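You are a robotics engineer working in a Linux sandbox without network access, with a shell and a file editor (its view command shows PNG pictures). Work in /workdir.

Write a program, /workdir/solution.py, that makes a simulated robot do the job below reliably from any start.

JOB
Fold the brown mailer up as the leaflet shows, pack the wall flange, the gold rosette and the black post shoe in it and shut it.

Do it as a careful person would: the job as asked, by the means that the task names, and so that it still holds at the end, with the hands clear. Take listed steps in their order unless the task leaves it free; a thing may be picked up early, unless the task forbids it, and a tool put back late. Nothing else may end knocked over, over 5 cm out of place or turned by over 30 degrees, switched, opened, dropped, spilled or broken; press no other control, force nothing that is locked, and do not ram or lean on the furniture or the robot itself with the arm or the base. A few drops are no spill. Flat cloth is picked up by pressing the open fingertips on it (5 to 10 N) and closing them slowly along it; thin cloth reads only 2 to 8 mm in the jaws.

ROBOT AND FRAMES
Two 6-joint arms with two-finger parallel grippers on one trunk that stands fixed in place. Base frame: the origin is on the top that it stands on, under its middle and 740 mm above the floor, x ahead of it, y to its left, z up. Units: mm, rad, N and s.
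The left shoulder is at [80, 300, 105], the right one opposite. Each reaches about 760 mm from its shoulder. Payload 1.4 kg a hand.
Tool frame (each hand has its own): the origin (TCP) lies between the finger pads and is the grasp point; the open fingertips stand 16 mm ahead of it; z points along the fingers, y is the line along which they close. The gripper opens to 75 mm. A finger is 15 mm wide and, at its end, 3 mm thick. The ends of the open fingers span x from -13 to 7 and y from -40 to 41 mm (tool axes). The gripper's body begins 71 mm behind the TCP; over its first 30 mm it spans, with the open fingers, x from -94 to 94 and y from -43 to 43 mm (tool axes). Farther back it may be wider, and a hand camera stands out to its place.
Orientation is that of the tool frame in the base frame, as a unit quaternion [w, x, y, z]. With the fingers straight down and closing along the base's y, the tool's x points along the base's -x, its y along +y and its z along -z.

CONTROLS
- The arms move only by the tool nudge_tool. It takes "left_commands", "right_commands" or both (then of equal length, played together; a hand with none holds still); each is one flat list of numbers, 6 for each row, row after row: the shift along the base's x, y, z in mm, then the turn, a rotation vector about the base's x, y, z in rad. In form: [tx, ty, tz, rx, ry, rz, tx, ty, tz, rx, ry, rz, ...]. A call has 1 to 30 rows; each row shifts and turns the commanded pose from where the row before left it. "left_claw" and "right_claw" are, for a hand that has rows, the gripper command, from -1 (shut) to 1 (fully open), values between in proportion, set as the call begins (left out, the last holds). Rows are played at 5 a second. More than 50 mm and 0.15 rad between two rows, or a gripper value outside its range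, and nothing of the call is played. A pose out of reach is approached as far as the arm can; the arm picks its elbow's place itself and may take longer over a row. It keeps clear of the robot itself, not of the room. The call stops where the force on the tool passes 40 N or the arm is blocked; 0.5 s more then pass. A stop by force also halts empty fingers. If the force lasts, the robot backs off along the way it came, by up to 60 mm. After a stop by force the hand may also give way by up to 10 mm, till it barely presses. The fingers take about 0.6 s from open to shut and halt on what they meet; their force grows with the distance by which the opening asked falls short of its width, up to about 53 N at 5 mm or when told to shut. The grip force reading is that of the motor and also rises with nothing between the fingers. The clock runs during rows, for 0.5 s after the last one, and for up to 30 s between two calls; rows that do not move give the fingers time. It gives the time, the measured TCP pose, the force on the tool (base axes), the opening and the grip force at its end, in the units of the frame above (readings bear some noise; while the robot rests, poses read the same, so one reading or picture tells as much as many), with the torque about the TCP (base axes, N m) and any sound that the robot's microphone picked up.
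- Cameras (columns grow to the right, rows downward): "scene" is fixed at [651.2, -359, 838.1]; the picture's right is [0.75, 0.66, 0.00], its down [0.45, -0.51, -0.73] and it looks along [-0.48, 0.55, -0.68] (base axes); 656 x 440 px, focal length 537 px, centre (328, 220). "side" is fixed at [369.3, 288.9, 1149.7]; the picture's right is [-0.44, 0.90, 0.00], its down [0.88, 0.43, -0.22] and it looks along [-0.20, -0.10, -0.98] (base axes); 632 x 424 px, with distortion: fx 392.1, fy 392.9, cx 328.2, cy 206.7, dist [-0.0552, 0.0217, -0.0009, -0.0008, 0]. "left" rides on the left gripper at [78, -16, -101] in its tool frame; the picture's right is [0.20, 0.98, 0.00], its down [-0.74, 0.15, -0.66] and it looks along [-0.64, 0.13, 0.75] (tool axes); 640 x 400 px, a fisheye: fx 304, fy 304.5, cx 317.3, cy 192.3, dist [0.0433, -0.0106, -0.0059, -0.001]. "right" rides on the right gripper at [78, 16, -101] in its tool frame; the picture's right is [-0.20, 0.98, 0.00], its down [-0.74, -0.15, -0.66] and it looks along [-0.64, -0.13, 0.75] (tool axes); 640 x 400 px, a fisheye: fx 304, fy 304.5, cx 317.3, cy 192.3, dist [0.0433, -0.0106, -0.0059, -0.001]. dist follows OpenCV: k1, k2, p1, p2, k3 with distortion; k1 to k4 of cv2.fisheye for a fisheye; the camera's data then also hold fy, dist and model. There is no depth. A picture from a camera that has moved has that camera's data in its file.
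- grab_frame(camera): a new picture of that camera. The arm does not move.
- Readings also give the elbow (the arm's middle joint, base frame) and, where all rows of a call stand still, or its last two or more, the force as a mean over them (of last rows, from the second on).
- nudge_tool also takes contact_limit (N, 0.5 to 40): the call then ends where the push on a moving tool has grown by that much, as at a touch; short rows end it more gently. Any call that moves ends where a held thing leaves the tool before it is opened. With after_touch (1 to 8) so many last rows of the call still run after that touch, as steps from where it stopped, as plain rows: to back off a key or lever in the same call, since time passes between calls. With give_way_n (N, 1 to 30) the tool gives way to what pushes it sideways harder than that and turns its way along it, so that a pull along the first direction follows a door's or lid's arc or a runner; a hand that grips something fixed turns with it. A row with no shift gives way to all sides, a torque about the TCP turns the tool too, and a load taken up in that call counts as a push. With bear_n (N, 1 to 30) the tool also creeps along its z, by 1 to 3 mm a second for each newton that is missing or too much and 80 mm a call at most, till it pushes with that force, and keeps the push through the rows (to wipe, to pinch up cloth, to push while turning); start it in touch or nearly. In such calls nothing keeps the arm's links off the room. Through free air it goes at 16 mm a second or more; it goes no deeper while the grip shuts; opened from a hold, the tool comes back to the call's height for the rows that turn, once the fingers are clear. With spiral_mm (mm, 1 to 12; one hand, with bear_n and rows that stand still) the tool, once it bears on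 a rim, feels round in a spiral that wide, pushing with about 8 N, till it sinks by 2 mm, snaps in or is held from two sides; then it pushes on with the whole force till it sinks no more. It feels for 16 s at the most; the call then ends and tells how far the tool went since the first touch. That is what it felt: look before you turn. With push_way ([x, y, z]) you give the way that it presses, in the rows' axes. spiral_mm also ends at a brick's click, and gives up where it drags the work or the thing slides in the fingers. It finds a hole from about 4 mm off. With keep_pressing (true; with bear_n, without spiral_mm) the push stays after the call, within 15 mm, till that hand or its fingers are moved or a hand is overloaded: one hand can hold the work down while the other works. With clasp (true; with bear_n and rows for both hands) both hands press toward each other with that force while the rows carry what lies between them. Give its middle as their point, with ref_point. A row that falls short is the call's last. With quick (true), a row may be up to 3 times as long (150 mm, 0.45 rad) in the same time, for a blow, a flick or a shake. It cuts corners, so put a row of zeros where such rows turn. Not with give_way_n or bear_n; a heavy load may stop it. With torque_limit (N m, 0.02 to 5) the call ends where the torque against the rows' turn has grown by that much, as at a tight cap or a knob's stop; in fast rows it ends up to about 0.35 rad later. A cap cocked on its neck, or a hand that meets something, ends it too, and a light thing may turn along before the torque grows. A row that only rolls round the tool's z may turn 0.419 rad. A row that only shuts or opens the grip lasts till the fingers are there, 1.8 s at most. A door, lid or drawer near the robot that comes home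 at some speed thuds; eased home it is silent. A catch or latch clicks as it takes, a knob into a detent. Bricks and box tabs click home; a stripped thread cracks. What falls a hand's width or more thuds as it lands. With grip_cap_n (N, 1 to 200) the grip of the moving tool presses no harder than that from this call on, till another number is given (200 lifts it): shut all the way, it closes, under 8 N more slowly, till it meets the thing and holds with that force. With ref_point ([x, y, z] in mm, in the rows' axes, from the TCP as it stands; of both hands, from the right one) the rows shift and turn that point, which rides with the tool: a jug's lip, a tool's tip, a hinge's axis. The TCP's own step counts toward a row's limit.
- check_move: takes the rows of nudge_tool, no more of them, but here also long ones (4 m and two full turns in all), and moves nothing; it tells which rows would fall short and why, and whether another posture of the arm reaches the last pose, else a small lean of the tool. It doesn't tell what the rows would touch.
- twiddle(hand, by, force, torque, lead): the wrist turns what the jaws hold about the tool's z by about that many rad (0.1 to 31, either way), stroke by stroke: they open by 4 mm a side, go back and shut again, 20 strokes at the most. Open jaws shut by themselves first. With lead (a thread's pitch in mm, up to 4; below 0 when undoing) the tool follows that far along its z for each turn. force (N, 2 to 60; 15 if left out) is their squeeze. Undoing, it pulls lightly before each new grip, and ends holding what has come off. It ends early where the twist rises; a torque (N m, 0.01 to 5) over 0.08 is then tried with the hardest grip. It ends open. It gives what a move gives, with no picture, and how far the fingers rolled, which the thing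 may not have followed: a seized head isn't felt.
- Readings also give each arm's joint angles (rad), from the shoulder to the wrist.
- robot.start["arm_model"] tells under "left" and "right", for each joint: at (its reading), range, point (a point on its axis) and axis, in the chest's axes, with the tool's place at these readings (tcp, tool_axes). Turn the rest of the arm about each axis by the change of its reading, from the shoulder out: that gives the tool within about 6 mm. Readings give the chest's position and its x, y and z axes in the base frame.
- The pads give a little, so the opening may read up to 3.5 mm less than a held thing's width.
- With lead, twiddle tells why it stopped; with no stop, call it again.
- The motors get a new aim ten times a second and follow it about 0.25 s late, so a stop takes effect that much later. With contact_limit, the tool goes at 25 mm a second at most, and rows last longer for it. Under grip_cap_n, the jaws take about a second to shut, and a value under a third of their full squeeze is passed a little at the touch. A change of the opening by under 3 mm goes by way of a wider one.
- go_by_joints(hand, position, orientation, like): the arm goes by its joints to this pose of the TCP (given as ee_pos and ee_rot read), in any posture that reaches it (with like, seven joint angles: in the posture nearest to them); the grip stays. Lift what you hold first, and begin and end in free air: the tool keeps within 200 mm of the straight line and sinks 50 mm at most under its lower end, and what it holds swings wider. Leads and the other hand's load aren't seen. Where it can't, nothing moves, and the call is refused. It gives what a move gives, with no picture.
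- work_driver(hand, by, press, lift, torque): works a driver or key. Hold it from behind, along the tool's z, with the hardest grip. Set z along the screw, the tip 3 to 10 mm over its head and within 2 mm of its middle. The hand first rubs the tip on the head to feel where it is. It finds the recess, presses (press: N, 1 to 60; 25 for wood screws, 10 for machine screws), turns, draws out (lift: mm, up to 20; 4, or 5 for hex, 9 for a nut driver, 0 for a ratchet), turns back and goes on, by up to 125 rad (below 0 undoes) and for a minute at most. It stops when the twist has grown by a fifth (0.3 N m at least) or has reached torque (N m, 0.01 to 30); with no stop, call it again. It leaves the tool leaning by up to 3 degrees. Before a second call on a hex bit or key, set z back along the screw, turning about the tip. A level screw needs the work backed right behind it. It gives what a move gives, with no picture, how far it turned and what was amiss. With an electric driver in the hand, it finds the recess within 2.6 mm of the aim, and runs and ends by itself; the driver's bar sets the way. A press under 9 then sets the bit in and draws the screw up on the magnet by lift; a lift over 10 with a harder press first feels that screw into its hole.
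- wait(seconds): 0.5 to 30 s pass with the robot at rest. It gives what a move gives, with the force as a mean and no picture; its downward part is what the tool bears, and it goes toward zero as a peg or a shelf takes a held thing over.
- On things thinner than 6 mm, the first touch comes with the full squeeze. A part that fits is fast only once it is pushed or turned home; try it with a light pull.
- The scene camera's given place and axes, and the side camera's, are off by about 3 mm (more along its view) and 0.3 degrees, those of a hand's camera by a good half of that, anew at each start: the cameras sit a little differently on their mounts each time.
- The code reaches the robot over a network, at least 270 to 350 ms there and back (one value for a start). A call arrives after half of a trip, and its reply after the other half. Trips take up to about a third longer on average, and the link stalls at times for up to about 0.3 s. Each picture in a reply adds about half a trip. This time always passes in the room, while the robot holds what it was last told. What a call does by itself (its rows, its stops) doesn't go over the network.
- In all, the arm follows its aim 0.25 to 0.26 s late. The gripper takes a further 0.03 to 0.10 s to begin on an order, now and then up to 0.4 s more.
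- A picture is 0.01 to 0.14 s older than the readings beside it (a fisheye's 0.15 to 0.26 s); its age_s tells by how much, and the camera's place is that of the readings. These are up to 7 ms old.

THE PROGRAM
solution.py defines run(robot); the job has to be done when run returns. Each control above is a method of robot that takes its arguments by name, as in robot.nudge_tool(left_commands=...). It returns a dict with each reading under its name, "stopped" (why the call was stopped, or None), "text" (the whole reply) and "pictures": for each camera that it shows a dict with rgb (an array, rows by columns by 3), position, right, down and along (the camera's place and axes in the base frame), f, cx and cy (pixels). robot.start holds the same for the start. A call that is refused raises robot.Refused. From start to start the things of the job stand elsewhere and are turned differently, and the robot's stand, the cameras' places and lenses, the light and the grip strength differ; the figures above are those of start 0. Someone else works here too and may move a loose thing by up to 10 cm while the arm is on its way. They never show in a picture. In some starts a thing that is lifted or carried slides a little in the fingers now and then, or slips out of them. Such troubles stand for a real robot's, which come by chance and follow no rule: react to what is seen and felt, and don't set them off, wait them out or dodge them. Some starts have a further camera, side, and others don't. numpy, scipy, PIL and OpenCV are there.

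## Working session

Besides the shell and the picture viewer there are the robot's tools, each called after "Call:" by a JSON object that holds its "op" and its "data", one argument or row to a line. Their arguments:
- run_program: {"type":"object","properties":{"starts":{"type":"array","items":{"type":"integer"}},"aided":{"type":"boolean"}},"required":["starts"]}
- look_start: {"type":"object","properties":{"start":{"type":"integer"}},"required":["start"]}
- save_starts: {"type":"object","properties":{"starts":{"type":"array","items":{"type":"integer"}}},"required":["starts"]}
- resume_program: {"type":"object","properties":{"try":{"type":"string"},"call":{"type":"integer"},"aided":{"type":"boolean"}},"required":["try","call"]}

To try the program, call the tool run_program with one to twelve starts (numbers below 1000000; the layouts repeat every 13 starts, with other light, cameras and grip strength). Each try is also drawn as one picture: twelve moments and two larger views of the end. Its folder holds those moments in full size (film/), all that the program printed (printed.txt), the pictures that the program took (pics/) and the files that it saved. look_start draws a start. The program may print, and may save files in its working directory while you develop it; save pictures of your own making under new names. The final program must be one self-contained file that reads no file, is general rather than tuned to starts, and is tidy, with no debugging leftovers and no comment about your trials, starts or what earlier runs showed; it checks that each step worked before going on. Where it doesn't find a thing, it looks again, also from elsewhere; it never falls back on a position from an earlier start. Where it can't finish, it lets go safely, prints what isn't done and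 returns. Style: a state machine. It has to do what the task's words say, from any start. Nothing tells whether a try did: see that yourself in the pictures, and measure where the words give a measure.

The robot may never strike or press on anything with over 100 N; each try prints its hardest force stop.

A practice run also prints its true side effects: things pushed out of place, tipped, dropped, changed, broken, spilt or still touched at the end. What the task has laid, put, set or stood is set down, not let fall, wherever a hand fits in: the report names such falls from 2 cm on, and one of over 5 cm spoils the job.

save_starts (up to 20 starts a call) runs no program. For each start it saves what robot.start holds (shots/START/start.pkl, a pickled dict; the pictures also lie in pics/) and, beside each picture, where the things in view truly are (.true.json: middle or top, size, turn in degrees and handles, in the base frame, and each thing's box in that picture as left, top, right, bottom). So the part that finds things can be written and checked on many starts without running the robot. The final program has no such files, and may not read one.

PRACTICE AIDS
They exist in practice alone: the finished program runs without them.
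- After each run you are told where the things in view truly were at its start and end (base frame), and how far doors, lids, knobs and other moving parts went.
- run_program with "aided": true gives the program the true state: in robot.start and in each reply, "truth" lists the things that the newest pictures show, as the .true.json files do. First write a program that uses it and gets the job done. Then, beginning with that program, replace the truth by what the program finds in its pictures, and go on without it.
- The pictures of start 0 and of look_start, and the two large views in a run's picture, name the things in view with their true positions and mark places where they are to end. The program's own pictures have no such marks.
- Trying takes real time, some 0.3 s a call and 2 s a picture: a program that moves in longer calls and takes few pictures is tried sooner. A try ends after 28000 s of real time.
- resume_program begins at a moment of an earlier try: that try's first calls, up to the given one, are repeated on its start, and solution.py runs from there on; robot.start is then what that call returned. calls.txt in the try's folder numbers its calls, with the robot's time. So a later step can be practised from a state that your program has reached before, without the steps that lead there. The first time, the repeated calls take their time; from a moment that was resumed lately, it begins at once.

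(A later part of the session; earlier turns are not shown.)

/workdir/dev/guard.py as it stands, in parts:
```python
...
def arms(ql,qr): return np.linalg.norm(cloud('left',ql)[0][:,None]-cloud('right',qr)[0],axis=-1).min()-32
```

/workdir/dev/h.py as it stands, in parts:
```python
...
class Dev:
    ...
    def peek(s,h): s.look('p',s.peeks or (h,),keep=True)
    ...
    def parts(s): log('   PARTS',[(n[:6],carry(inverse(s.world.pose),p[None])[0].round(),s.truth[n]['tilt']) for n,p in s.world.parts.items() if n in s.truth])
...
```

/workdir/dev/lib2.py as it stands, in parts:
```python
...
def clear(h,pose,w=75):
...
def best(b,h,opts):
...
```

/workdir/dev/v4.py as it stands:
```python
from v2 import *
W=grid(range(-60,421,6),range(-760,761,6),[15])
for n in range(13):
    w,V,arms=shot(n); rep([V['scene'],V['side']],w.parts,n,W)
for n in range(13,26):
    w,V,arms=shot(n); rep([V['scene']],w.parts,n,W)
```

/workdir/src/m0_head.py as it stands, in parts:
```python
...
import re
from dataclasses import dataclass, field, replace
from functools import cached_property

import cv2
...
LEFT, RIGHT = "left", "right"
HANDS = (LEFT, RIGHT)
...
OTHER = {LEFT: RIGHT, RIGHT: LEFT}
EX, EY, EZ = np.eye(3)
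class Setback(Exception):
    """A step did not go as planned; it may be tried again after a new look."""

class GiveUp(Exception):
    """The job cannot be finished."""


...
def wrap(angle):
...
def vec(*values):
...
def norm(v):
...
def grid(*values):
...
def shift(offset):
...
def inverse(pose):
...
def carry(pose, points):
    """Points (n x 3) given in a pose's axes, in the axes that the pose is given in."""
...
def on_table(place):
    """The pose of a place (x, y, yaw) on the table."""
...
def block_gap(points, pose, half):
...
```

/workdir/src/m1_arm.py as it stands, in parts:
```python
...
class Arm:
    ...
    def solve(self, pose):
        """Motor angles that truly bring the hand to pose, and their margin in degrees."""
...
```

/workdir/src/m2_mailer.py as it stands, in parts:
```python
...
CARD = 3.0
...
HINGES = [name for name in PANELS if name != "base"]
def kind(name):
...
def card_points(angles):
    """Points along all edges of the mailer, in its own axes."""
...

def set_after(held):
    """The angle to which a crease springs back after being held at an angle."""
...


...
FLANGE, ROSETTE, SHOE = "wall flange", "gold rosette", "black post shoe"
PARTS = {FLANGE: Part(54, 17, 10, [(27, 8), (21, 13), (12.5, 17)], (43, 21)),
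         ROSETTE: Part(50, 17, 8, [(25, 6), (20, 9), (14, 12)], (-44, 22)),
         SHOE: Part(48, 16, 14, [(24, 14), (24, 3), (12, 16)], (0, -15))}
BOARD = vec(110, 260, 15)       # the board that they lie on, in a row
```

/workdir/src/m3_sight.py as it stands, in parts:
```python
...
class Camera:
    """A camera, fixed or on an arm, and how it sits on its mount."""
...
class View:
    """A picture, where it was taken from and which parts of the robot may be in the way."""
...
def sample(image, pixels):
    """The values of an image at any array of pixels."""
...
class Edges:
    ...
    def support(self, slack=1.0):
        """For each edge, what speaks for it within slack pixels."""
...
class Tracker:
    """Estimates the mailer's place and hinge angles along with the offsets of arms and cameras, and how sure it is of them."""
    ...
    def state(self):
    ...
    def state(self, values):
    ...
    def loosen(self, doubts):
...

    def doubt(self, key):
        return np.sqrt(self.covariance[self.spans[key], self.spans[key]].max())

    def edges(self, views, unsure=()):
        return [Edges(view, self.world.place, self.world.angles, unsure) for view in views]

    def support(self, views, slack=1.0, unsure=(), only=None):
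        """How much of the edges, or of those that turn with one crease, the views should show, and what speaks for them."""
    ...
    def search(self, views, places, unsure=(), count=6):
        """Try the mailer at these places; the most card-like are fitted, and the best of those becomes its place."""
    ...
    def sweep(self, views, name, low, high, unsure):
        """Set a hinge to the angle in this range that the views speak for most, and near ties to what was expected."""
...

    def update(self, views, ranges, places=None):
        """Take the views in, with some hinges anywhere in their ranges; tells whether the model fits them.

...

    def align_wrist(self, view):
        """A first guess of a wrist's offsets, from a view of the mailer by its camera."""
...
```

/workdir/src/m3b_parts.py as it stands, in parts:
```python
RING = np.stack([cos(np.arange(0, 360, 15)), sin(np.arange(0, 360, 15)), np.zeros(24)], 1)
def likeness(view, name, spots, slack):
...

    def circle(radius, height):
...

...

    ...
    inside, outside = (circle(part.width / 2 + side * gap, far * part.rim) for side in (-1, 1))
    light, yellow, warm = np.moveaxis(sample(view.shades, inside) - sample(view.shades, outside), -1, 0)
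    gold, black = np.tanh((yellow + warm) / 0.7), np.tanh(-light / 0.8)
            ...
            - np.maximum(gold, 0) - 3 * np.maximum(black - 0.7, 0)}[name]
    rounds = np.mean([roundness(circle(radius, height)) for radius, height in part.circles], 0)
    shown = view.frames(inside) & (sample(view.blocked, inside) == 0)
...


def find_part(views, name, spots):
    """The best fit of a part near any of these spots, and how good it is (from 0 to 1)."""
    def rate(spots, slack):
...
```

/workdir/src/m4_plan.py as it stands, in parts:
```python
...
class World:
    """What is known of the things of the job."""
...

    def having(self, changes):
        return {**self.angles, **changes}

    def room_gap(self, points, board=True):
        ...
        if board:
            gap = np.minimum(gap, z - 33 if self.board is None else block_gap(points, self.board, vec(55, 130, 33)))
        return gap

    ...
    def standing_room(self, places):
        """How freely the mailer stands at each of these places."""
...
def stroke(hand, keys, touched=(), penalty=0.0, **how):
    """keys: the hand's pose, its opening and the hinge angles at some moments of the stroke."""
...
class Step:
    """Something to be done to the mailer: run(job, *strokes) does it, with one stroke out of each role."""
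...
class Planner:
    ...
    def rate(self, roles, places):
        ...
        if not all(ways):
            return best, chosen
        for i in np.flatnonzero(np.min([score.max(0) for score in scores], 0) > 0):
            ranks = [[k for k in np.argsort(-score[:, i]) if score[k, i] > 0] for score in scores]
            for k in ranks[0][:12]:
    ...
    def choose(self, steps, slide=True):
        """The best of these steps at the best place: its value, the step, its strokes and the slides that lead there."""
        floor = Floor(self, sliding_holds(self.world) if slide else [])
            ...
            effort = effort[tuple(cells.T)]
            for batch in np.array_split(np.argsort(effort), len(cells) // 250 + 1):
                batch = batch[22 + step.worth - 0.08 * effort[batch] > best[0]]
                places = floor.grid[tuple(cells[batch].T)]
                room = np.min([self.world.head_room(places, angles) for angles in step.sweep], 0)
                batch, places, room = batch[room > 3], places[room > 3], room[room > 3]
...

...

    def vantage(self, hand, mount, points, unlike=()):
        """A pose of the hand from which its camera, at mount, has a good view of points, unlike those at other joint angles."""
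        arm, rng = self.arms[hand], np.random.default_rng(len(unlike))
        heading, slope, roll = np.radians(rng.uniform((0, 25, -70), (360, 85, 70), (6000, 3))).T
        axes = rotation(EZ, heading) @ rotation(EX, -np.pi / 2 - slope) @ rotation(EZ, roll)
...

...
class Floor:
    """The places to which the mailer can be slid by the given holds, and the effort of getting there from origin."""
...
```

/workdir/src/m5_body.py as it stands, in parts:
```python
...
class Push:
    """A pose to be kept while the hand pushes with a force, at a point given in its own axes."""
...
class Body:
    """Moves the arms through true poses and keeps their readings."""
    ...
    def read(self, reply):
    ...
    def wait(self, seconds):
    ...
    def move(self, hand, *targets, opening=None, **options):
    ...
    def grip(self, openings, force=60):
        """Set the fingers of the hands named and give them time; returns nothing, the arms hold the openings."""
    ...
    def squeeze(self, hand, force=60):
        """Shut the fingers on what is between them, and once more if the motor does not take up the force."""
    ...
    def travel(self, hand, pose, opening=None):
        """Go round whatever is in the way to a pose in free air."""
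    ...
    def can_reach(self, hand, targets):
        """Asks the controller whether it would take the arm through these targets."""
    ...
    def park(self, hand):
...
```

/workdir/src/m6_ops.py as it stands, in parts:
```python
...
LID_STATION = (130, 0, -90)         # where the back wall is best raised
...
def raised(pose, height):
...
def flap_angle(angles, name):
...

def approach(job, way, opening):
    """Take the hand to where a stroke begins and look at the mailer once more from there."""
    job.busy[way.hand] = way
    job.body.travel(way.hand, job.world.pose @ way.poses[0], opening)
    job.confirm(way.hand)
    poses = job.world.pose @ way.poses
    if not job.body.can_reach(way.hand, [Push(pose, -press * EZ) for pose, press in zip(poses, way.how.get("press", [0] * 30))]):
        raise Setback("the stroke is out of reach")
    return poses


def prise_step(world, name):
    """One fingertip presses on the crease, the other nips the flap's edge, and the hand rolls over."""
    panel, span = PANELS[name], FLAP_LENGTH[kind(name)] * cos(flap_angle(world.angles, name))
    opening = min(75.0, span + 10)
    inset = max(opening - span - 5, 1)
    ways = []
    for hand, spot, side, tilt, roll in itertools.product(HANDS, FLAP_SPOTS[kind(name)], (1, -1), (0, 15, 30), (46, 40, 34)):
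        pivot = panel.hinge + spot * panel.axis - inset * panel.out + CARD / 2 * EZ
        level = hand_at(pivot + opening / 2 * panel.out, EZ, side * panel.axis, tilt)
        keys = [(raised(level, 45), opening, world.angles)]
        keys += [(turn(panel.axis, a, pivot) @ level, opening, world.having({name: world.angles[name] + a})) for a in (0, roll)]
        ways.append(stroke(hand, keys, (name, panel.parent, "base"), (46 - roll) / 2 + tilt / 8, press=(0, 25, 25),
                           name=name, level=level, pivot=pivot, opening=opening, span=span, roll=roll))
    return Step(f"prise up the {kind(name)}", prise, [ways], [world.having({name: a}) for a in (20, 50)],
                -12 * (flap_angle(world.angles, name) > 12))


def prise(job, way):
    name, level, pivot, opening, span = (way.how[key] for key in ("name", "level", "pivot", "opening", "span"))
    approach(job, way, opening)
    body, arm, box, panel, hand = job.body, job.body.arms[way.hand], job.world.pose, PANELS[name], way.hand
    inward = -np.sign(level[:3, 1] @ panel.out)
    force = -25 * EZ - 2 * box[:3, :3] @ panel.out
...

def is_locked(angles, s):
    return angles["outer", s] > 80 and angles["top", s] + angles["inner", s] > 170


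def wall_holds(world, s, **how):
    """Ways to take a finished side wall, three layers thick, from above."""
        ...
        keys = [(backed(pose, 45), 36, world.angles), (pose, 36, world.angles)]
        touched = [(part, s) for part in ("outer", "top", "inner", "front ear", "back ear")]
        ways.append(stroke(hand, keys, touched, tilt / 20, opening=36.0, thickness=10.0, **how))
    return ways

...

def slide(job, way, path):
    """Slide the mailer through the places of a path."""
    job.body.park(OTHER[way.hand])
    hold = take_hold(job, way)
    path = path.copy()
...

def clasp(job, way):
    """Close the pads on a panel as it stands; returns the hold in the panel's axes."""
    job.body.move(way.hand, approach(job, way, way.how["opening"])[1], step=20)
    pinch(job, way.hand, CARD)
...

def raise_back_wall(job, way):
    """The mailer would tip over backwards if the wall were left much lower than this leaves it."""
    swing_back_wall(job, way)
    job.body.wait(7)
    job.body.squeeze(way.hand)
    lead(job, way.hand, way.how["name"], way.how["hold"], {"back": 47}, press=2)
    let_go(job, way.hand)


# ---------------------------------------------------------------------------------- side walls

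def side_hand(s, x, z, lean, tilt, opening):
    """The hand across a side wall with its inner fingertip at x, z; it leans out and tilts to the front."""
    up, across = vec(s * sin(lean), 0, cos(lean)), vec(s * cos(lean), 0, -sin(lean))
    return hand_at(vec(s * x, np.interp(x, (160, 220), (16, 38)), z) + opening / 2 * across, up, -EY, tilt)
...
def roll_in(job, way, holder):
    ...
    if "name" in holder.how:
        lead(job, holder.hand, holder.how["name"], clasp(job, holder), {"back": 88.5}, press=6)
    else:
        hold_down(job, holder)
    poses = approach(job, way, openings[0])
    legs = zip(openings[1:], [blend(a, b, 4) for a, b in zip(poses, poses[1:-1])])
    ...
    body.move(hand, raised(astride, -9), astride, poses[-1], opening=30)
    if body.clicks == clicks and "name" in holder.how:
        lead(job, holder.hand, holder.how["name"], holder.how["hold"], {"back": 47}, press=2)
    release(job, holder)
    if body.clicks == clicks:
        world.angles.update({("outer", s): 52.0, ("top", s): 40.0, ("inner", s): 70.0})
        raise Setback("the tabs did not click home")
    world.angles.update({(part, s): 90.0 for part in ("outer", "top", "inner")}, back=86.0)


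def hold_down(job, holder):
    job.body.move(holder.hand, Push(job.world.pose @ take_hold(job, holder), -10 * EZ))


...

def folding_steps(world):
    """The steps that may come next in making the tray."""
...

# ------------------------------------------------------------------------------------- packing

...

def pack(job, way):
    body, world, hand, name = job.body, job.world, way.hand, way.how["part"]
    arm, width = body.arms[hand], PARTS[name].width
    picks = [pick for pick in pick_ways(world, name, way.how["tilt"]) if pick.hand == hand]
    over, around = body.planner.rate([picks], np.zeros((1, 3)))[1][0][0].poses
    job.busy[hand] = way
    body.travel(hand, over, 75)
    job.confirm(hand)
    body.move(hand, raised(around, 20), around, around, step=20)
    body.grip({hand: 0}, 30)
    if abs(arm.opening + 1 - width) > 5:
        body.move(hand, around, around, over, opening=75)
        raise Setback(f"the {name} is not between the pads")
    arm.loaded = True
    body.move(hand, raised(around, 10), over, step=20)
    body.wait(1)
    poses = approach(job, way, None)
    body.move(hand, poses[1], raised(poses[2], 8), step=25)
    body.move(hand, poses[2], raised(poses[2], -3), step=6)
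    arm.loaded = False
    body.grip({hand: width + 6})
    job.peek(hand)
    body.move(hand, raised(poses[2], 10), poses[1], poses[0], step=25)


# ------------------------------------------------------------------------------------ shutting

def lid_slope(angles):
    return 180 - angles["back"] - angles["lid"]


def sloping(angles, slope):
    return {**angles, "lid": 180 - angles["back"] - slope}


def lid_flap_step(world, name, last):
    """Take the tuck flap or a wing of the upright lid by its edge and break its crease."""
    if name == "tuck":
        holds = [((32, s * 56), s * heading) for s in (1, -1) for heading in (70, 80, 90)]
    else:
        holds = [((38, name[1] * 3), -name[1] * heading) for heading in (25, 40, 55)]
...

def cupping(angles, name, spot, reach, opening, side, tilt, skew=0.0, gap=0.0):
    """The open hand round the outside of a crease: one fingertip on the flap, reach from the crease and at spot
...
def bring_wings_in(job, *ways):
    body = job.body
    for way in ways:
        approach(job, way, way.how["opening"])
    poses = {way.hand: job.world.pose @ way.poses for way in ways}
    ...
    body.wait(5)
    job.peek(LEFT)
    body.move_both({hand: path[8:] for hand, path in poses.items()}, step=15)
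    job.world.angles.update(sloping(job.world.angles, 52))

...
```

```bash
cd /workdir; mkdir -p bak/1950; cp src/*.py bak/1950/; python3 - <<'E'
def sub(f,a,b,n=1):
    s=open(f).read(); assert s.count(a)>=1,(f,a); assert n==0 or s.count(a)==n,(f,a,s.count(a)); open(f,'w').write(s.replace(a,b))
def cut(f,a,b,new):
    s=open(f).read(); i=s.index(a); j=s.index(b,i) if b else len(s); open(f,'w').write(s[:i]+new+s[j:])
H,M2,M3,P,M4,M5,M6=['src/'+x for x in('m0_head.py','m2_mailer.py','m3_sight.py','m3b_parts.py','m4_plan.py','m5_body.py','m6_ops.py')]
sub(H,'from dataclasses import dataclass, field, replace\nfrom functools import cached_property\n','from collections import Counter\nfrom contextlib import suppress\nfrom dataclasses import dataclass, field, replace\nfrom enum import Enum\nfrom functools import cached_property, partial\n')
# tracker
cut(M3,'    def update(self, views, ranges','    def align_wrist','''    def bears_out(self, views, least, unsure=(), only=None):
        amount, total = self.support(views, 1.5, unsure, only)
        return total > 0.3 * amount + least

    def update(self, views, ranges, places=None):
        """Take the views in, with some hinges anywhere in their ranges; tells whether the model fits them.

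        If it does not, nothing is changed. If it does, the hinges that the views show well are taken off ranges."""
        before, expected, unsure = self.state, dict(self.world.angles), [name for name in HINGES if name in ranges]
        if places is not None:
            self.search(views, places, unsure)
        offsets = self.state[3 + len(HINGES):]

        def refit():
            self.state = np.r_[self.state[:3 + len(HINGES)], offsets]
            return self.fit(views, (6, 3, 1.5, 1), unsure)

        self.fit(views, (12, 7, 4, 2), unsure)
        while unsure:
            name = unsure.pop(0)
            self.sweep(views, name, *ranges[name], unsure)
        covariance = refit()
        unsure = [name for name in ranges if not self.bears_out(views, 3, only=name)]
        if unsure:
            self.world.angles.update({name: expected[name] for name in unsure})
            covariance = refit()
        if not self.bears_out(views, 10, unsure):
            self.state = before
            return False
        self.covariance = covariance
        for name in set(ranges) - set(unsure):
            del ranges[name]
        return True

''')
cut(M3,'    def doubt(self, key):','    def edges(self, views','')
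# parts
cut(P,'    light, yellow, warm = np','    rounds = np.mean','''    around = sample(view.shades, outside)
    light, yellow, warm = np.moveaxis(sample(view.shades, inside) - around, -1, 0)
    if name == FLANGE:
        body = sample(view.shades, circle(0.7 * part.width / 2, 14)) - around
        darker, yellower, warmer = np.median(body, 1, keepdims=True).transpose(2, 0, 1) * vec(-1, 1, 1)[:, None, None]
        tint = (0.7 + 0.3 * np.tanh((np.abs(light) - warm) / 0.25) - np.maximum(yellower + warmer - 0.2, 0) - 1.5 * np.maximum(darker - 0.8, 0))
    else:
        gold = np.tanh((yellow + warm) / 0.7)
        tint = 1.2 * gold if name == ROSETTE else 1.3 * np.tanh(-light / 0.8) - np.maximum(gold, 0)
''')
# mailer helpers
sub(M6,'''def is_locked(angles, s):
    return angles["outer", s] > 80 and angles["top", s] + angles["inner", s] > 170


''','')
sub(M2,'def set_after(held):','''def side_wall(s):
    """The panels that make up a finished side wall."""
    return [(part, s) for part in ("outer", "top", "inner", "front ear", "back ear")]


def is_locked(angles, s):
    return angles["outer", s] > 80 and angles["top", s] + angles["inner", s] > 170


def free_hinges(angles):
    return [name for name in HINGES if not any(is_locked(angles, s) and name in side_wall(s) for s in (1, -1))]


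def set_after(held):''')
sub(M6,'''        touched = [(part, s) for part in ("outer", "top", "inner", "front ear", "back ear")]
        ways.append(stroke(hand, keys, touched,''','''        ways.append(stroke(hand, keys, side_wall(s),''',2)
# planner
sub(M4,'''    def having(self, changes):''','''    def holds(self, points):
        """Whether points are over the inside of the mailer."""
        return (np.abs(carry(inverse(self.pose), points)[..., :2]) < (88, 55)).all(-1)

    def spots(self, centre, reach, step=6):
        """Spots round centre on which a part may stand: on the table, on the board or in the mailer."""
        spots = centre * (1, 1, 0) + grid(*[np.arange(-half, half + 1, step) for half in np.broadcast_to(reach, 2)], [0])
        on_board = self.board is None or block_gap(spots, self.board, BOARD / 2) < 0
        spots[:, 2] = np.where(self.holds(spots), CARD, BOARD[2] * on_board)
        return spots

    def having(self, changes):''')
sub(M4,'vec(55, 130, 33)','BOARD * (0.5, 0.5, 2.2)')
sub(M4,'its value, the step, its strokes and the slides that lead there','the step, its strokes and the slides that lead there')
sub(M4,'for batch in np.array_split(np.argsort(effort), len(cells) // 250 + 1):','for batch in np.split(np.argsort(effort), range(1, len(cells), 150)):')
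sub(M4,'''                places = floor.grid[tuple(cells[batch].T)]
''','''                if not len(batch):
                    break
                places = floor.grid[tuple(cells[batch].T)]
''')
sub(M4,'''        return best

    def free_margin''','''        return best[1:]

    def way_to(self, station):
        """The slides that bring the mailer as near to a station as there is room for; none if it is about there."""
        def distance(places):
            off = places - station
            return norm(np.stack([off[..., 0], 0.6 * off[..., 1], 2 * wrap(off[..., 2])], -1))

        floor = Floor(self, sliding_holds(self.world))
        cost = distance(floor.grid) + 0.05 * floor.effort + 4 * np.maximum(15 - floor.room, 0) + 10 * (floor.effort > 0)
        cell = np.unravel_index(cost.argmin(), cost.shape)
        legs = floor.legs(cell)
        if legs and distance(floor.grid[cell]) < 20 and self.world.standing_room(vec(*station)[None])[0] > 12:
            legs[-1] = (legs[-1][0], np.vstack([legs[-1][1], station]))
        return legs

    def free_margin''')
sub(M4,'def vantage(self, hand, mount, points, unlike=()):','def vantage(self, hand, mount, points, unlike=(), steep=25):')
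sub(M4,'rng.uniform((0, 25, -70), (360, 85, 70), (6000, 3))','rng.uniform((0, steep, -70), (360, 85, 70), (6000, 3))')
# ops
cut(M6,'def approach(job, way, opening):','def prise_step','''def approach(job, way, opening):
    """Take the hand to where a stroke begins and look at the mailer once more from there."""
    body, hand, planned = job.body, way.hand, job.world.pose @ way.poses
    job.latest = (hand, planned[-1])
    job.undo.append(partial(withdraw, job, hand))
    body.travel(hand, planned[0], opening)
    job.eyes.confirm(hand)
    poses = job.world.pose @ way.poses
    moved = norm((poses - planned)[:, :3, 3]).max()
    if moved > 25:
        raise Setback("the mailer is not where it was")
    if moved > 6:
        body.move(hand, poses[0])
    if not body.can_reach(hand, [Push(pose, -press * EZ) for pose, press in zip(poses, way.how.get("press", [0] * 30))]):
        raise Setback("the stroke is out of reach")
    return poses


def withdraw(job, hand):
    """Let go of the card and get clear of it by the freest of a few short ways."""
    body, arm = job.body, job.body.arms[hand]
    if body.planner.free_margin(hand, arm.q) < 10:
        body.move(hand, arm.pose)
        if not arm.loaded:
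            body.grip({hand: max(arm.opening + 12, 30)})
        pose = arm.pose
        outward = (pose - job.world.pose)[:3, 3] * (1, 1, 0)
        back, outward = -pose[:3, 2], outward / norm(outward)
        paths = [shift(np.outer((15, 30, 50), way / norm(way))) @ pose for way in (back, EZ, back + EZ, outward + EZ, outward + back)]
        body.move(hand, *max(paths, key=lambda path: body.planner.free_margin(hand, arm.solve(path)[0]).sum()), step=20)


''')
sub(M6,'''    clasp(job, way)
    poses = job.world.pose @ way.poses
    legs =''','''    clasp(job, way)
    poses = job.world.pose @ way.poses
    legs =''')
cut(M6,'def raise_back_wall(job, way):','# ---------------------------------------------------------------------------------- side walls','''def raise_back_wall(job, way):
    swing_back_wall(job, way)
    job.body.wait(7)
    job.body.squeeze(way.hand)
    ease_back_wall(job, way)
    let_go(job, way.hand)


def ease_back_wall(job, way):
    """Lead the wall back to where it rests: let go, it would snap back and tip the mailer over."""
    lead(job, way.hand, way.how["name"], way.how["hold"], {"back": 47}, press=2)


''')
sub(M6,'''{"back": 88.5}, press=6)
''','''{"back": 88.5}, press=6)
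        job.undo.append(partial(ease_back_wall, job, holder))
        job.eyes.tracker.loosen({"back": 4, "lid": 3, holder.how["name"]: 3})
''')
cut(M6,'''    if body.clicks == clicks and "name" in holder.how:''','def hold_down','''    if body.clicks == clicks:
        world.angles.update({("outer", s): 52.0, ("top", s): 40.0, ("inner", s): 70.0})
        raise Setback("the tabs did not click home")
    world.angles.update(dict.fromkeys(side_wall(s), 90.0), back=86.0)
    job.undo.clear()
    release(job, holder)


''')
cut(M6,'def folding_steps(world):','# ------------------------------------------------------------------------------------- packing','''def flap_steps(world):
    """The steps that may come next in folding up the front wall and the back ears."""
    angles, steps = world.angles, []
    flaps = [name for name in ("front", ("back ear", 1), ("back ear", -1)) if angles[name] < 85]
    for name in flaps[:1] if "front" in flaps and sliding_holds(world) else flaps:
        onward = dict(outcome=world.having({name: 88.0}), station=LID_STATION)
        if angles[name] < 42:
            steps.append(replace(prise_step(world, name), **onward))
        if angles[name] > 12:
            steps.append(replace(crease_step(world, name, 93 if name == "front" else 91), **onward))
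    return steps


def ear_steps(world):
    """The steps that may come next in folding in the front ears and lifting the side flaps' ends off the table."""
    angles, sides = world.angles, [s for s in (1, -1) if not is_locked(world.angles, s)]
    return ([front_ear_step(world, s, 90) for s in sides if angles["front ear", s] < 80]
            + [prise_step(world, ("inner", s)) for s in sides if flap_angle(angles, ("inner", s)) < 12 and angles["front ear", -s] >= 80])


''')
cut(M6,'def pack(job, way):','# ------------------------------------------------------------------------------------ shutting','''def pack(job, way):
    body, hand, name = job.body, way.hand, way.how["part"]
    pick_up(job, hand, name, way.how["tilt"])
    poses = approach(job, way, None)
    check_load(job, hand, name)
    body.move(hand, poses[1], raised(poses[2], 8), step=25)
    body.move(hand, poses[2], raised(poses[2], -3), step=6)
    check_load(job, hand, name)
    body.arms[hand].loaded = False
    job.world.parts[name] = carry(job.world.pose, vec(*PARTS[name].berth, CARD)[None])[0]
    body.grip({hand: PARTS[name].width + 6})
    body.move(hand, raised(poses[2], 10), poses[1], poses[0], step=25)


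def pick_up(job, hand, name, tilt):
    body, world, planned = job.body, job.world, job.world.parts[name]
    picks = [pick for pick in pick_ways(world, name, tilt) if pick.hand == hand]
    poses = body.planner.rate([picks], np.zeros((1, 3)))[1][0][0].poses
    job.latest = (hand, poses[-1])
    body.travel(hand, poses[0], 75)
    job.eyes.confirm_part(hand, name)
    over, around = shift(world.parts[name] - planned) @ poses
    job.undo.append(partial(put_back, job, hand, name, around))
    body.move(hand, over, raised(around, 20), around, around, step=20)
    body.grip({hand: 0}, 20)
    body.squeeze(hand, 45)
    check_load(job, hand, name)
    body.arms[hand].loaded = True
    body.move(hand, raised(around, 10), over, step=20)
    check_load(job, hand, name)


def has_load(arm, name):
    return abs(arm.opening + 1.5 - PARTS[name].width) < 6


def check_load(job, hand, name):
    if not has_load(job.body.arms[hand], name):
        raise Setback(f"the {name} is not between the pads")


def put_back(job, hand, name, around):
    """Set a part that is still held down where it came from; one that is gone has to be found again."""
    body, arm = job.body, job.body.arms[hand]
    if arm.loaded and has_load(arm, name):
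        body.travel(hand, raised(around, 55))
        body.move(hand, raised(around, 10), around, raised(around, -2), step=12)
    elif job.world.holds(job.world.parts[name][None])[0] and not arm.loaded:
        return
    else:
        job.world.parts[name] = arm.pose[:3, 3] * (1, 1, 0)
    arm.loaded = False
    job.unsure.add(name)
    if norm(arm.pose[:3, 3] - around[:3, 3]) < 30:
        body.move(hand, around, around, raised(around, 55), opening=75, step=20)


''')
cut(M6,'def lid_flap_step(world, name, last):','def cupping','''def lid_flap_steps(world, name, last):
    """Take the tuck flap or a wing of the upright lid by its edge and break its crease, best with the mailer held."""
    if name == "tuck":
        holds = [((32, s * 56), s * heading) for s in (1, -1) for heading in (70, 80, 90)]
    else:
        holds = [((38, name[1] * 3), -name[1] * heading) for heading in (25, 40, 55)]
    ways = []
    states = [world.having({name: a}) for a in np.linspace(world.angles[name], last, 5)]
    for hand, (spot, heading), side, lid in itertools.product(HANDS, holds, (1, -1), (0, -8)):
        course = states[:1] + [{**angles, "lid": angles["lid"] + lid} for angles in states[1:]]
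        ways.append(clasping(hand, name, hold_on(name, spot, heading, side), course, penalty=-lid / 2,
                             last=last, lid=course[-1]["lid"]))
    step = Step(f"fold the {kind(name)}", fold_lid_flap, [ways], states, -15)
    return [replace(step, roles=[ways, wall_holds(world, 1) + wall_holds(world, -1)], worth=0), step]


def fold_lid_flap(job, way, holder=None):
    name, last, lid = way.how["name"], way.how["last"], job.world.angles["lid"]
    if holder:
        hold_down(job, holder)
    hold = clasp(job, way)
    lead(job, way.hand, name, hold, {name: last, "lid": way.how["lid"]}, press=3 if holder else 7)
    job.body.wait(5)
    lead(job, way.hand, name, hold, {name: set_after(last), "lid": lid}, press=2)
    let_go(job, way.hand)
    if holder:
        release(job, holder)


''')
sub(M6,'''    for way in ways:
        approach(job, way, way.how["opening"])''','''    for way in reversed(ways):
        approach(job, way, way.how["opening"])''')
sub(M6,'''    job.peek(LEFT)
''','')
sub(M6,'''        job.peek(hand)
''','')
sub(M6,'''    job.peek(hand)
''','')
sub(M6,'job.world.angles.update(sloping(job.world.angles, 52))','job.world.angles.update(sloping(job.world.angles, 52) | {("wing", s): 88.0 for s in (1, -1)})')
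sub(M6,'''    job.body.park(OTHER[way.hand])
''','')
sub(M6,'def slide(job, way, path):','def slide(path, job, way):')
E
cat > src/m5_eyes.py <<'E'


# ------------------------------------------------------------------------------------- looking

ANYWHERE = grid(range(40, 300, 16), range(-330, 331, 16), range(0, 360, 6))        # places of the mailer
NEARBY = grid(range(-132, 133, 12), range(-132, 133, 12), range(-60, 61, 6))
TABLE_MIDDLE, TABLE_REACH = vec(180, 0, 0), (240, 760)
TOUR = grid((230, 20), (560, 280, -280, -560), [0])[[0, 4, 1, 3, 7, 2]]
SURE = 0.5      # a part that fits this well is taken to be there


class Eyes:
    """Takes pictures and brings the world up to date with them."""

    def __init__(self, body, world):
        self.body, self.world = body, world
        pictures = body.robot.start["pictures"]
        self.cameras = {name: Camera(name, body.arms.get(name)) for name in pictures}
        self.mounts = {hand: View(self.cameras[hand], pictures[hand], body.arms).mount for hand in HANDS}
        self.tracker = None

    def view(self, name):
        return View(self.cameras[name], self.body.robot.grab_frame(camera=name)["pictures"][name], self.body.arms)

    def fixed_views(self):
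        return [self.view(name) for name in self.cameras if name not in HANDS]

    def view_of(self, hand, points, unlike=(), steep=25):
        """Take the hand to where its camera sees these points well; returns the view from there in a list, if it got there."""
        others = [view.q for view in unlike if view.camera.name == hand]
        pose = self.body.planner.vantage(hand, self.mounts[hand], points, others, steep)
        if pose is not None:
            with suppress(Setback):
                self.body.travel(hand, pose, None if self.body.arms[hand].loaded else 75)
                self.body.wait(0.5)
                return [self.view(hand)]
        return []

    def mailer_points(self):
        return carry(self.world.pose, card_points(self.world.angles))

    def survey(self, with_hands):
        """Find the flat blank, and learn from it how the arms and cameras truly stand."""
        tracker = self.tracker = Tracker(self.world, list(self.cameras.values()))
        self.world.place = None
        views = self.fixed_views()
        for hand in HANDS if with_hands else ():
            views += self.view_of(hand, TABLE_MIDDLE + 200 * RING)
            self.body.park(hand)
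        self.world.place = TABLE_MIDDLE
        if not tracker.update(views, {}, ANYWHERE):
            self.world.place = None
            raise Setback("the mailer is not to be seen")
        for hand in HANDS:
            taken, fitted = [], 0
            for _ in range(5):
                for view in self.view_of(hand, self.mailer_points(), taken):
                    taken.append(view)
                    if not fitted:
                        tracker.align_wrist(view)
                    fitted += tracker.update([view], {})
            self.body.park(hand)
            if fitted < 3 or not tracker.update(self.fixed_views(), {}):
                raise Setback("the mailer did not lie still for the survey")

    def look(self, hands, ranges):
        """Find the mailer again after these hands have worked on it; ranges tell what has become of some of its hinges."""
        world, tracker, ranges = self.world, self.tracker, dict(ranges)
        raised_lid = world.angles["back"] > 10
        tracker.loosen({name: 10 if name in ranges else 3 if name == "lid" and raised_lid else 2 if world.angles[name] > 5 else 0.7
                        for name in free_hinges(world.angles)})
        tracker.loosen({"place": (5, 5, 2.5), **{arm: Arm.drift for arm in self.body.arms.values()}})
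        views, taken, found = [self.view(hand) for hand in hands], [], False
        for hand in (hands[0], hands[0], OTHER[hands[0]]):
            fresh = self.view_of(hand, self.mailer_points(), taken)
            views, taken = views + fresh + (self.fixed_views() if ranges or taken or not fresh else []), taken + fresh
            if tracker.update(views, ranges) or (not found and self.find_again(views + self.fixed_views(), ranges)):
                views, found = [], True
                if not ranges:
                    return
            ranges = {name: (low - 10, high + 10) for name, (low, high) in ranges.items()}
        if not found:
            raise GiveUp("the mailer can no longer be made out")

    def find_again(self, views, ranges):
        self.tracker.loosen({"place": (20, 20, 6)})
        return self.tracker.update(views, ranges, self.world.place + NEARBY)

    def confirm(self, hand):
        """A last look before a stroke, since the mailer may have been moved while the hand was on its way."""
        tracker, views = self.tracker, [self.view(hand)]
        tracker.loosen({"place": (1.5, 1.5, 0.5), self.body.arms[hand]: Arm.drift})
        tracker.loosen({name: 1.0 for name in free_hinges(self.world.angles) if self.world.angles[name] > 5 or name == "lid"})
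        if tracker.support(views)[0] < 40 or not tracker.update(views, {}):
            views += self.fixed_views()
            if tracker.support(views)[0] > 60 and not tracker.update(views, {}):
                raise Setback("the mailer is not where it was")

    def confirm_part(self, hand, name):
        """The same for a part."""
        planned = self.world.parts[name]
        spot, fit = find_part([self.view(hand)], name, planned + grid(range(-12, 13, 4), range(-12, 13, 4), [0]))
        self.world.parts[name] = spot
        if fit < SURE - 0.05 or norm(spot - planned) > 16:
            raise Lost(name)

    def find_parts(self, names):
        """Look for parts from close by: where they were, where the fixed cameras suggest, and then all over the table."""
        world, missing, taken = self.world, list(names), []

        def guesses():
            yield from [world.parts[name] for name in names if name in world.parts]
            views, spots = self.fixed_views(), world.spots(TABLE_MIDDLE, TABLE_REACH)
            for name in (ROSETTE, ROSETTE, SHOE, FLANGE):
                if name in names:
                    yield world.parts[name] if name not in missing else find_part(views, name, spots)[0]
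            yield from TOUR

        for guess in guesses():
            hand = LEFT if guess[1] > 0 else RIGHT
            self.body.park(OTHER[hand])
            views = self.view_of(hand, guess + 120 * RING, taken, 55)
            taken += views
            for name in list(missing) if views else ():
                spots = world.spots(guess, 200)
                for other in set(world.parts) - set(missing):
                    spots = spots[norm(spots - world.parts[other]) > 35]
                spot, fit = find_part(views, name, spots)
                if fit > SURE + 0.05:
                    world.parts[name] = spot
                    missing.remove(name)
            if not missing:
                return
        raise GiveUp("not to be found: the " + ", the ".join(missing))

    def sees_packed(self, hand, name):
        """Whether a part shows in the mailer."""
        world, views = self.world, [self.view(hand)]
        spots = world.spots(world.pose[:3, 3], 90, 5)
        spots = spots[world.holds(spots)]
        for _ in range(3):
            if views and find_part(views[-1:], name, spots)[1] > SURE - 0.05:
                return True
            views += self.view_of(hand, spots[::40], views, 70)
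        return False
E
cat > src/m7_job.py <<'E'


# ------------------------------------------------------------------------------- state machine

class State(Enum):
    SURVEY = "finding the mailer"
    FIND_PARTS = "finding the parts"
    FLAPS = "folding up the front wall and the back ears"
    BACK_WALL = "raising the back wall"
    STATION = "sliding the mailer to where both hands reach it"
    EARS = "folding in the front ears"
    SIDE_WALLS = "rolling in the side walls"
    PACK = "packing the parts"
    LID_FLAPS = "folding the tuck flap and the wings"
    WINGS = "bringing the wings in"
    TUCK = "shutting the lid"
    INSPECT = "checking that the mailer stays shut"
    DONE = "done"


MOST_VISITS = 24        # to one state
MOST_SETBACKS = 14


class Job:
    """Each state has a method of its name. That does one step, if what was last seen calls for one, and returns the next state."""

    def __init__(self, robot):
        self.world = World()
        self.body = Body(robot, self.world)
        self.eyes = Eyes(self.body, self.world)
        self.state, self.visits = State.SURVEY, Counter()
        self.setbacks = 0
        self.slides = 0         # since the last other step
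        self.undo = []          # what has to be done, from last to first, if the present step fails
        self.latest = None      # the hand and the last pose of the latest stroke
        self.unsure = set()     # parts that have to be looked for again
        self.packed = []

    def run(self):
        try:
            while self.state is not State.DONE:
                self.advance()
            print("The mailer is folded, packed and shut.")
        except (GiveUp, self.body.robot.Refused) as reason:
            self.unwind()
            self.clear_hands()
            states = list(State)
            print(f"Stopped: {reason}. Not done:", "; ".join(state.value for state in states[states.index(self.state):-1]))

    def advance(self):
        self.visits[self.state] += 1
        if self.visits[self.state] > MOST_VISITS:
            raise GiveUp("no progress in " + self.state.value)
        try:
            self.state = getattr(self, self.state.name.lower())()
        except Setback as setback:
            self.recover(setback)

    # The states

    def survey(self):
        self.eyes.survey(with_hands=self.setbacks > 1)
        return State.FIND_PARTS

    def find_parts(self):
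        """The parts lie in a row along their board, which the hands and the mailer have to keep clear of."""
        self.eyes.find_parts(list(PARTS))
        row = np.array(list(self.world.parts.values()))
        middle = row.mean(0)
        x, y, _ = np.linalg.svd(row - middle)[2][0]
        self.world.board = on_table((middle[0], middle[1], np.degrees(np.arctan2(-x, y))))
        return State.FLAPS

    def flaps(self):
        return self.work_on(flap_steps(self.world), State.BACK_WALL)

    def back_wall(self):
        if self.world.angles["back"] > 30:
            return State.STATION
        if self.world.angles["back"] < 10 and flap_steps(self.world):
            return State.FLAPS
        return self.work_on([back_wall_step(self.world)])

    def station(self):
        legs = self.body.planner.way_to(MAIN_STATION) if self.slides < 3 else []
        if legs:
            self.slide(legs)
            return State.STATION
        self.slides = 0
        return State.PACK if all(is_locked(self.world.angles, s) for s in (1, -1)) else State.EARS

    def ears(self):
        return self.work_on(ear_steps(self.world), State.SIDE_WALLS)

    def side_walls(self):
        if ear_steps(self.world):
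            return State.EARS
        return self.work_on([roll_in_step(self.world, s) for s in (1, -1) if not is_locked(self.world.angles, s)], State.STATION)

    def pack(self):
        name = next((name for name in PARTS if name not in self.packed), None)
        if name is None:
            return State.LID_FLAPS
        if name in self.unsure:
            self.eyes.find_parts([name])
            self.unsure.remove(name)
        elif not self.world.holds(self.world.parts[name][None])[0]:
            self.work_on([pack_step(self.body.planner, name)])
            if name in self.unsure or not self.world.holds(self.world.parts[name][None])[0] or self.eyes.sees_packed(self.latest[0], name):
                return State.PACK
            self.unsure.add(name)
        else:
            self.packed.append(name)
        return State.PACK

    def lid_flaps(self):
        due = [(name, last) for name, last in (("tuck", 98), (("wing", 1), 95), (("wing", -1), 95)) if self.world.angles[name] < 33]
        return self.work_on(lid_flap_steps(self.world, *due[0]) if due else [], State.WINGS)

    def wings(self):
        """Wings that are between the walls keep the lid low; caught on the walls' tops, they do not."""
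        angles = self.world.angles
        inside = angles["lid"] > 33 and all(angles["wing", s] > 72 for s in (1, -1))
        return self.work_on([] if inside else [wings_step(self.world)], State.TUCK)

    def tuck(self):
        slope = lid_slope(self.world.angles)
        if slope < 7:
            return State.INSPECT
        if slope > 65:
            return State.WINGS
        return self.work_on([shut_step(self.world) if slope < 22 else tuck_step(self.world)])

    def inspect(self):
        self.clear_hands()
        self.body.wait(5)
        self.eyes.look([RIGHT], {"lid": (30, 100)})
        if lid_slope(self.world.angles) > 7:
            return State.TUCK
        self.clear_hands()
        return State.DONE

    # What the states have in common

    def work_on(self, steps, then=None):
        """Do the best of these steps, or slide the mailer to where it can be done; with no step left, go on to then."""
        if not steps:
            return then
        step, ways, legs = self.body.planner.choose(steps, slide=self.slides < 3)
        if step is None:
            self.slides = 0
            self.eyes.look([HANDS[self.setbacks % 2]], {})
            raise Setback("there is no way to " + steps[0].name)
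        if legs:
            self.slide(legs)
        else:
            self.slides = 0
            self.attempt(step.run, ways, step.sweep)
        return self.state

    def slide(self, legs):
        self.slides += 1
        for way, path in legs:
            self.attempt(partial(slide, path), [way])
            off = self.world.place - path[-1]
            if norm(vec(off[0], off[1], 2 * wrap(off[2]))) > 25:
                return

    def attempt(self, run, ways, sweep=()):
        """Do a step with these strokes, and look at what has come of it."""
        passed = [dict(self.world.angles)]
        self.undo, self.latest = [], None
        try:
            self.body.park(OTHER[ways[-1].hand])
            run(self, *ways)
            self.undo = []
        except Setback as setback:
            passed += sweep
            if self.latest:
                self.body.planner.shunned.append(self.latest)
            self.recover(setback)
        passed.append(self.world.angles)
        spans = {name: sorted(angles[name] for angles in passed) for name in free_hinges(self.world.angles)}
        self.eyes.look([way.hand for way in ways], {name: (max(span[0] - 12, -6), span[-1] + 20) for name, span in spans.items() if np.ptp(span) > 6})

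    def recover(self, setback):
        print(f"Setback in {self.state.value}: {setback}.")
        self.unwind()
        if isinstance(setback, Lost):
            self.unsure.add(setback.name)
        self.setbacks += 1
        if self.setbacks > MOST_SETBACKS:
            raise GiveUp("too much went wrong in " + self.state.value)

    def unwind(self):
        while self.undo:
            with suppress(Setback):
                self.undo.pop()()

    def clear_hands(self):
        for hand in HANDS:
            with suppress(Setback):
                self.body.park(hand)


def run(robot):
    Job(robot).run()
E
python3 - <<'E'
f='/workdir/src/m0_head.py'; s=open(f).read()
s=s.replace('''class GiveUp(''','''class Lost(Setback):
    """A part is not where it was last seen."""

    def __init__(self, name):
        super().__init__(f"the {name} is not where it was")
        self.name = name


class GiveUp(''')
open(f,'w').write(s)
E
cd dev; python3 v2.py; sed -i 's/range(13,26)/range(13,26,3)/' v4.py; python3 v4.py | cut -c1-50
```

```text
0 wall sh0.3 0.43 [43, -122, 0] alt 0.43 | gold sh1.0 0.68 [-1, -1, 0] alt 0.12 | blac sh1.0 0.77 [-2, -2, 0] alt 0.13 0.1s
0 wall sh1.0 0.74 [1, 0, 0] alt 0.47 | gold sh1.0 0.70 [-2, -2, 0] alt 0.13 | blac sh0.9 0.81 [0, -3, 0] alt 0.21 0.1s
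3 wall sh0.5 0.54 [-3, 6, 0] alt 0.51 | gold sh1.0 0.69 [1, 2, 0] alt 0.12 | blac sh1.0 0.74 [1, 2, 0] alt 0.16 0.1s
3 wall sh0.8 0.72 [-1, 2, 0] alt 0.49 | gold sh1.0 0.70 [2, -1, 0] alt 0.19 | blac sh0.7 0.69 [0, 2, 0] alt 0.32 0.1s
8 wall sh1.0 0.71 [7, 4, 0] alt 0.45 | gold sh1.0 0.70 [7, 2, 0] alt 0.11 | blac sh1.0 0.69 [5, 5, 0] alt 0.15 0.1s
8 wall sh0.5 0.54 [15, 93, 0] alt 0.54 | gold sh1.0 0.76 [1, 1, 0] alt 0.14 | blac sh0.7 0.65 [-1, 3, 0] alt 0.29 0.1s
12 wall sh0.5 0.53 [5, 0, 0] alt 0.49 | gold sh1.0 0.75 [1, 1, 0] alt 0.13 | blac sh1.0 0.83 [-1, 2, 0] alt 0.27 0.1s
12 wall sh1.0 0.74 [-1, 1, 0] alt 0.49 | gold sh1.0 0.77 [1, 1, 0] alt 0.14 | blac sh1.0 0.76 [-1, 0, 0] alt 0.14 0.1s
(4, 'c', [15, 15, 15]) wall sh1.0 0.70 [5, 2, 0] alt 0.53 | gold sh1.0 0.54 [10, 0, 0] alt 0.24 | blac sh1.0 0.55 [7, -1, 0] alt 0.22 0.1s
(11, 'c', [15]) blac sh0.4 0.27 [-5, 10, 0] alt 0.20 0.1s
(18, 'f', [3, 15]) wall sh0.5 0.58 [3, 0, 0] alt 0.42 | blac sh0.5 0.32 [-2, 7, 0] alt 0.21 0.1s
(22, 'c', [15, 15]) gold sh1.0 0.71 [-2, -5, 0] alt 0.16 | blac sh1.0 0.67 [-1, -1, 0] alt 0.19 0.1s
(28, 'c', [3]) wall sh1.0 0.67 [-3, 1, 0] alt 0.42 0.1s
(35, 'f', [3, 3]) wall sh1.0 0.66 [-5, 2, 0] alt 0.42 | gold sh0.8 0.71 [3, -2, 0] alt 0.19 0.1s
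(40, 'c', [15]) blac sh1.0 0.74 [-1, 0, 0] alt 0.14 0.1s
(46, 'c', [3, 3]) wall sh1.0 0.67 [-4, 2, 0] alt 0.58 | gold sh1.0 0.74 [3, 0, 0] alt 0.30 0.1s
(53, 'f', [3, 3, 3]) wall sh1.0 0.62 [-3, 2, 0] alt 0.59 | gold sh1.0 0.75 [4, 0, 0] alt 0.20 | blac sh1.0 0.55 [-2, 0, 0] alt 0.17 0.1s
0 wall sh2.0 0.70 [-4, -2, 0] alt 0.68 | gold sh2.
1 wall sh1.0 0.69 [-14, 173, 0] alt 0.69 | gold sh
2 wall sh2.0 0.72 [-4, -2, 0] alt 0.68 | gold sh2.
3 wall sh1.4 0.70 [7, 176, 0] alt 0.70 | gold sh1.
4 wall sh2.0 0.67 [103, 136, 0] alt 0.68 | gold sh
5 wall sh2.0 0.72 [134, -107, 0] alt 0.72 | gold s
6 wall sh2.0 0.73 [87, -153, 0] alt 0.73 | gold sh
7 wall sh0.6 0.65 [-2, -1, 0] alt 0.64 | gold sh1.
8 wall sh2.0 0.73 [29, 172, 0] alt 0.73 | gold sh1
9 wall sh2.0 0.67 [3, -4, 0] alt 0.63 | gold sh1.4
10 wall sh1.6 0.72 [-20, -164, 0] alt 0.72 | gold 
11 wall sh1.6 0.71 [-66, 153, 0] alt 0.71 | gold s
12 wall sh0.4 0.70 [150, -81, 0] alt 0.70 | gold s
13 wall sh1.0 0.68 [4, 1, 0] alt 0.65 | gold sh1.0
16 wall sh0.8 0.67 [12, 170, 0] alt 0.67 | gold sh
19 wall sh1.0 0.66 [-5, -3, 0] alt 0.53 | gold sh0
22 wall sh1.0 0.66 [163, -9, 0] alt 0.66 | gold sh
25 wall sh0.6 0.73 [146, -81, 0] alt 0.73 | gold s
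```

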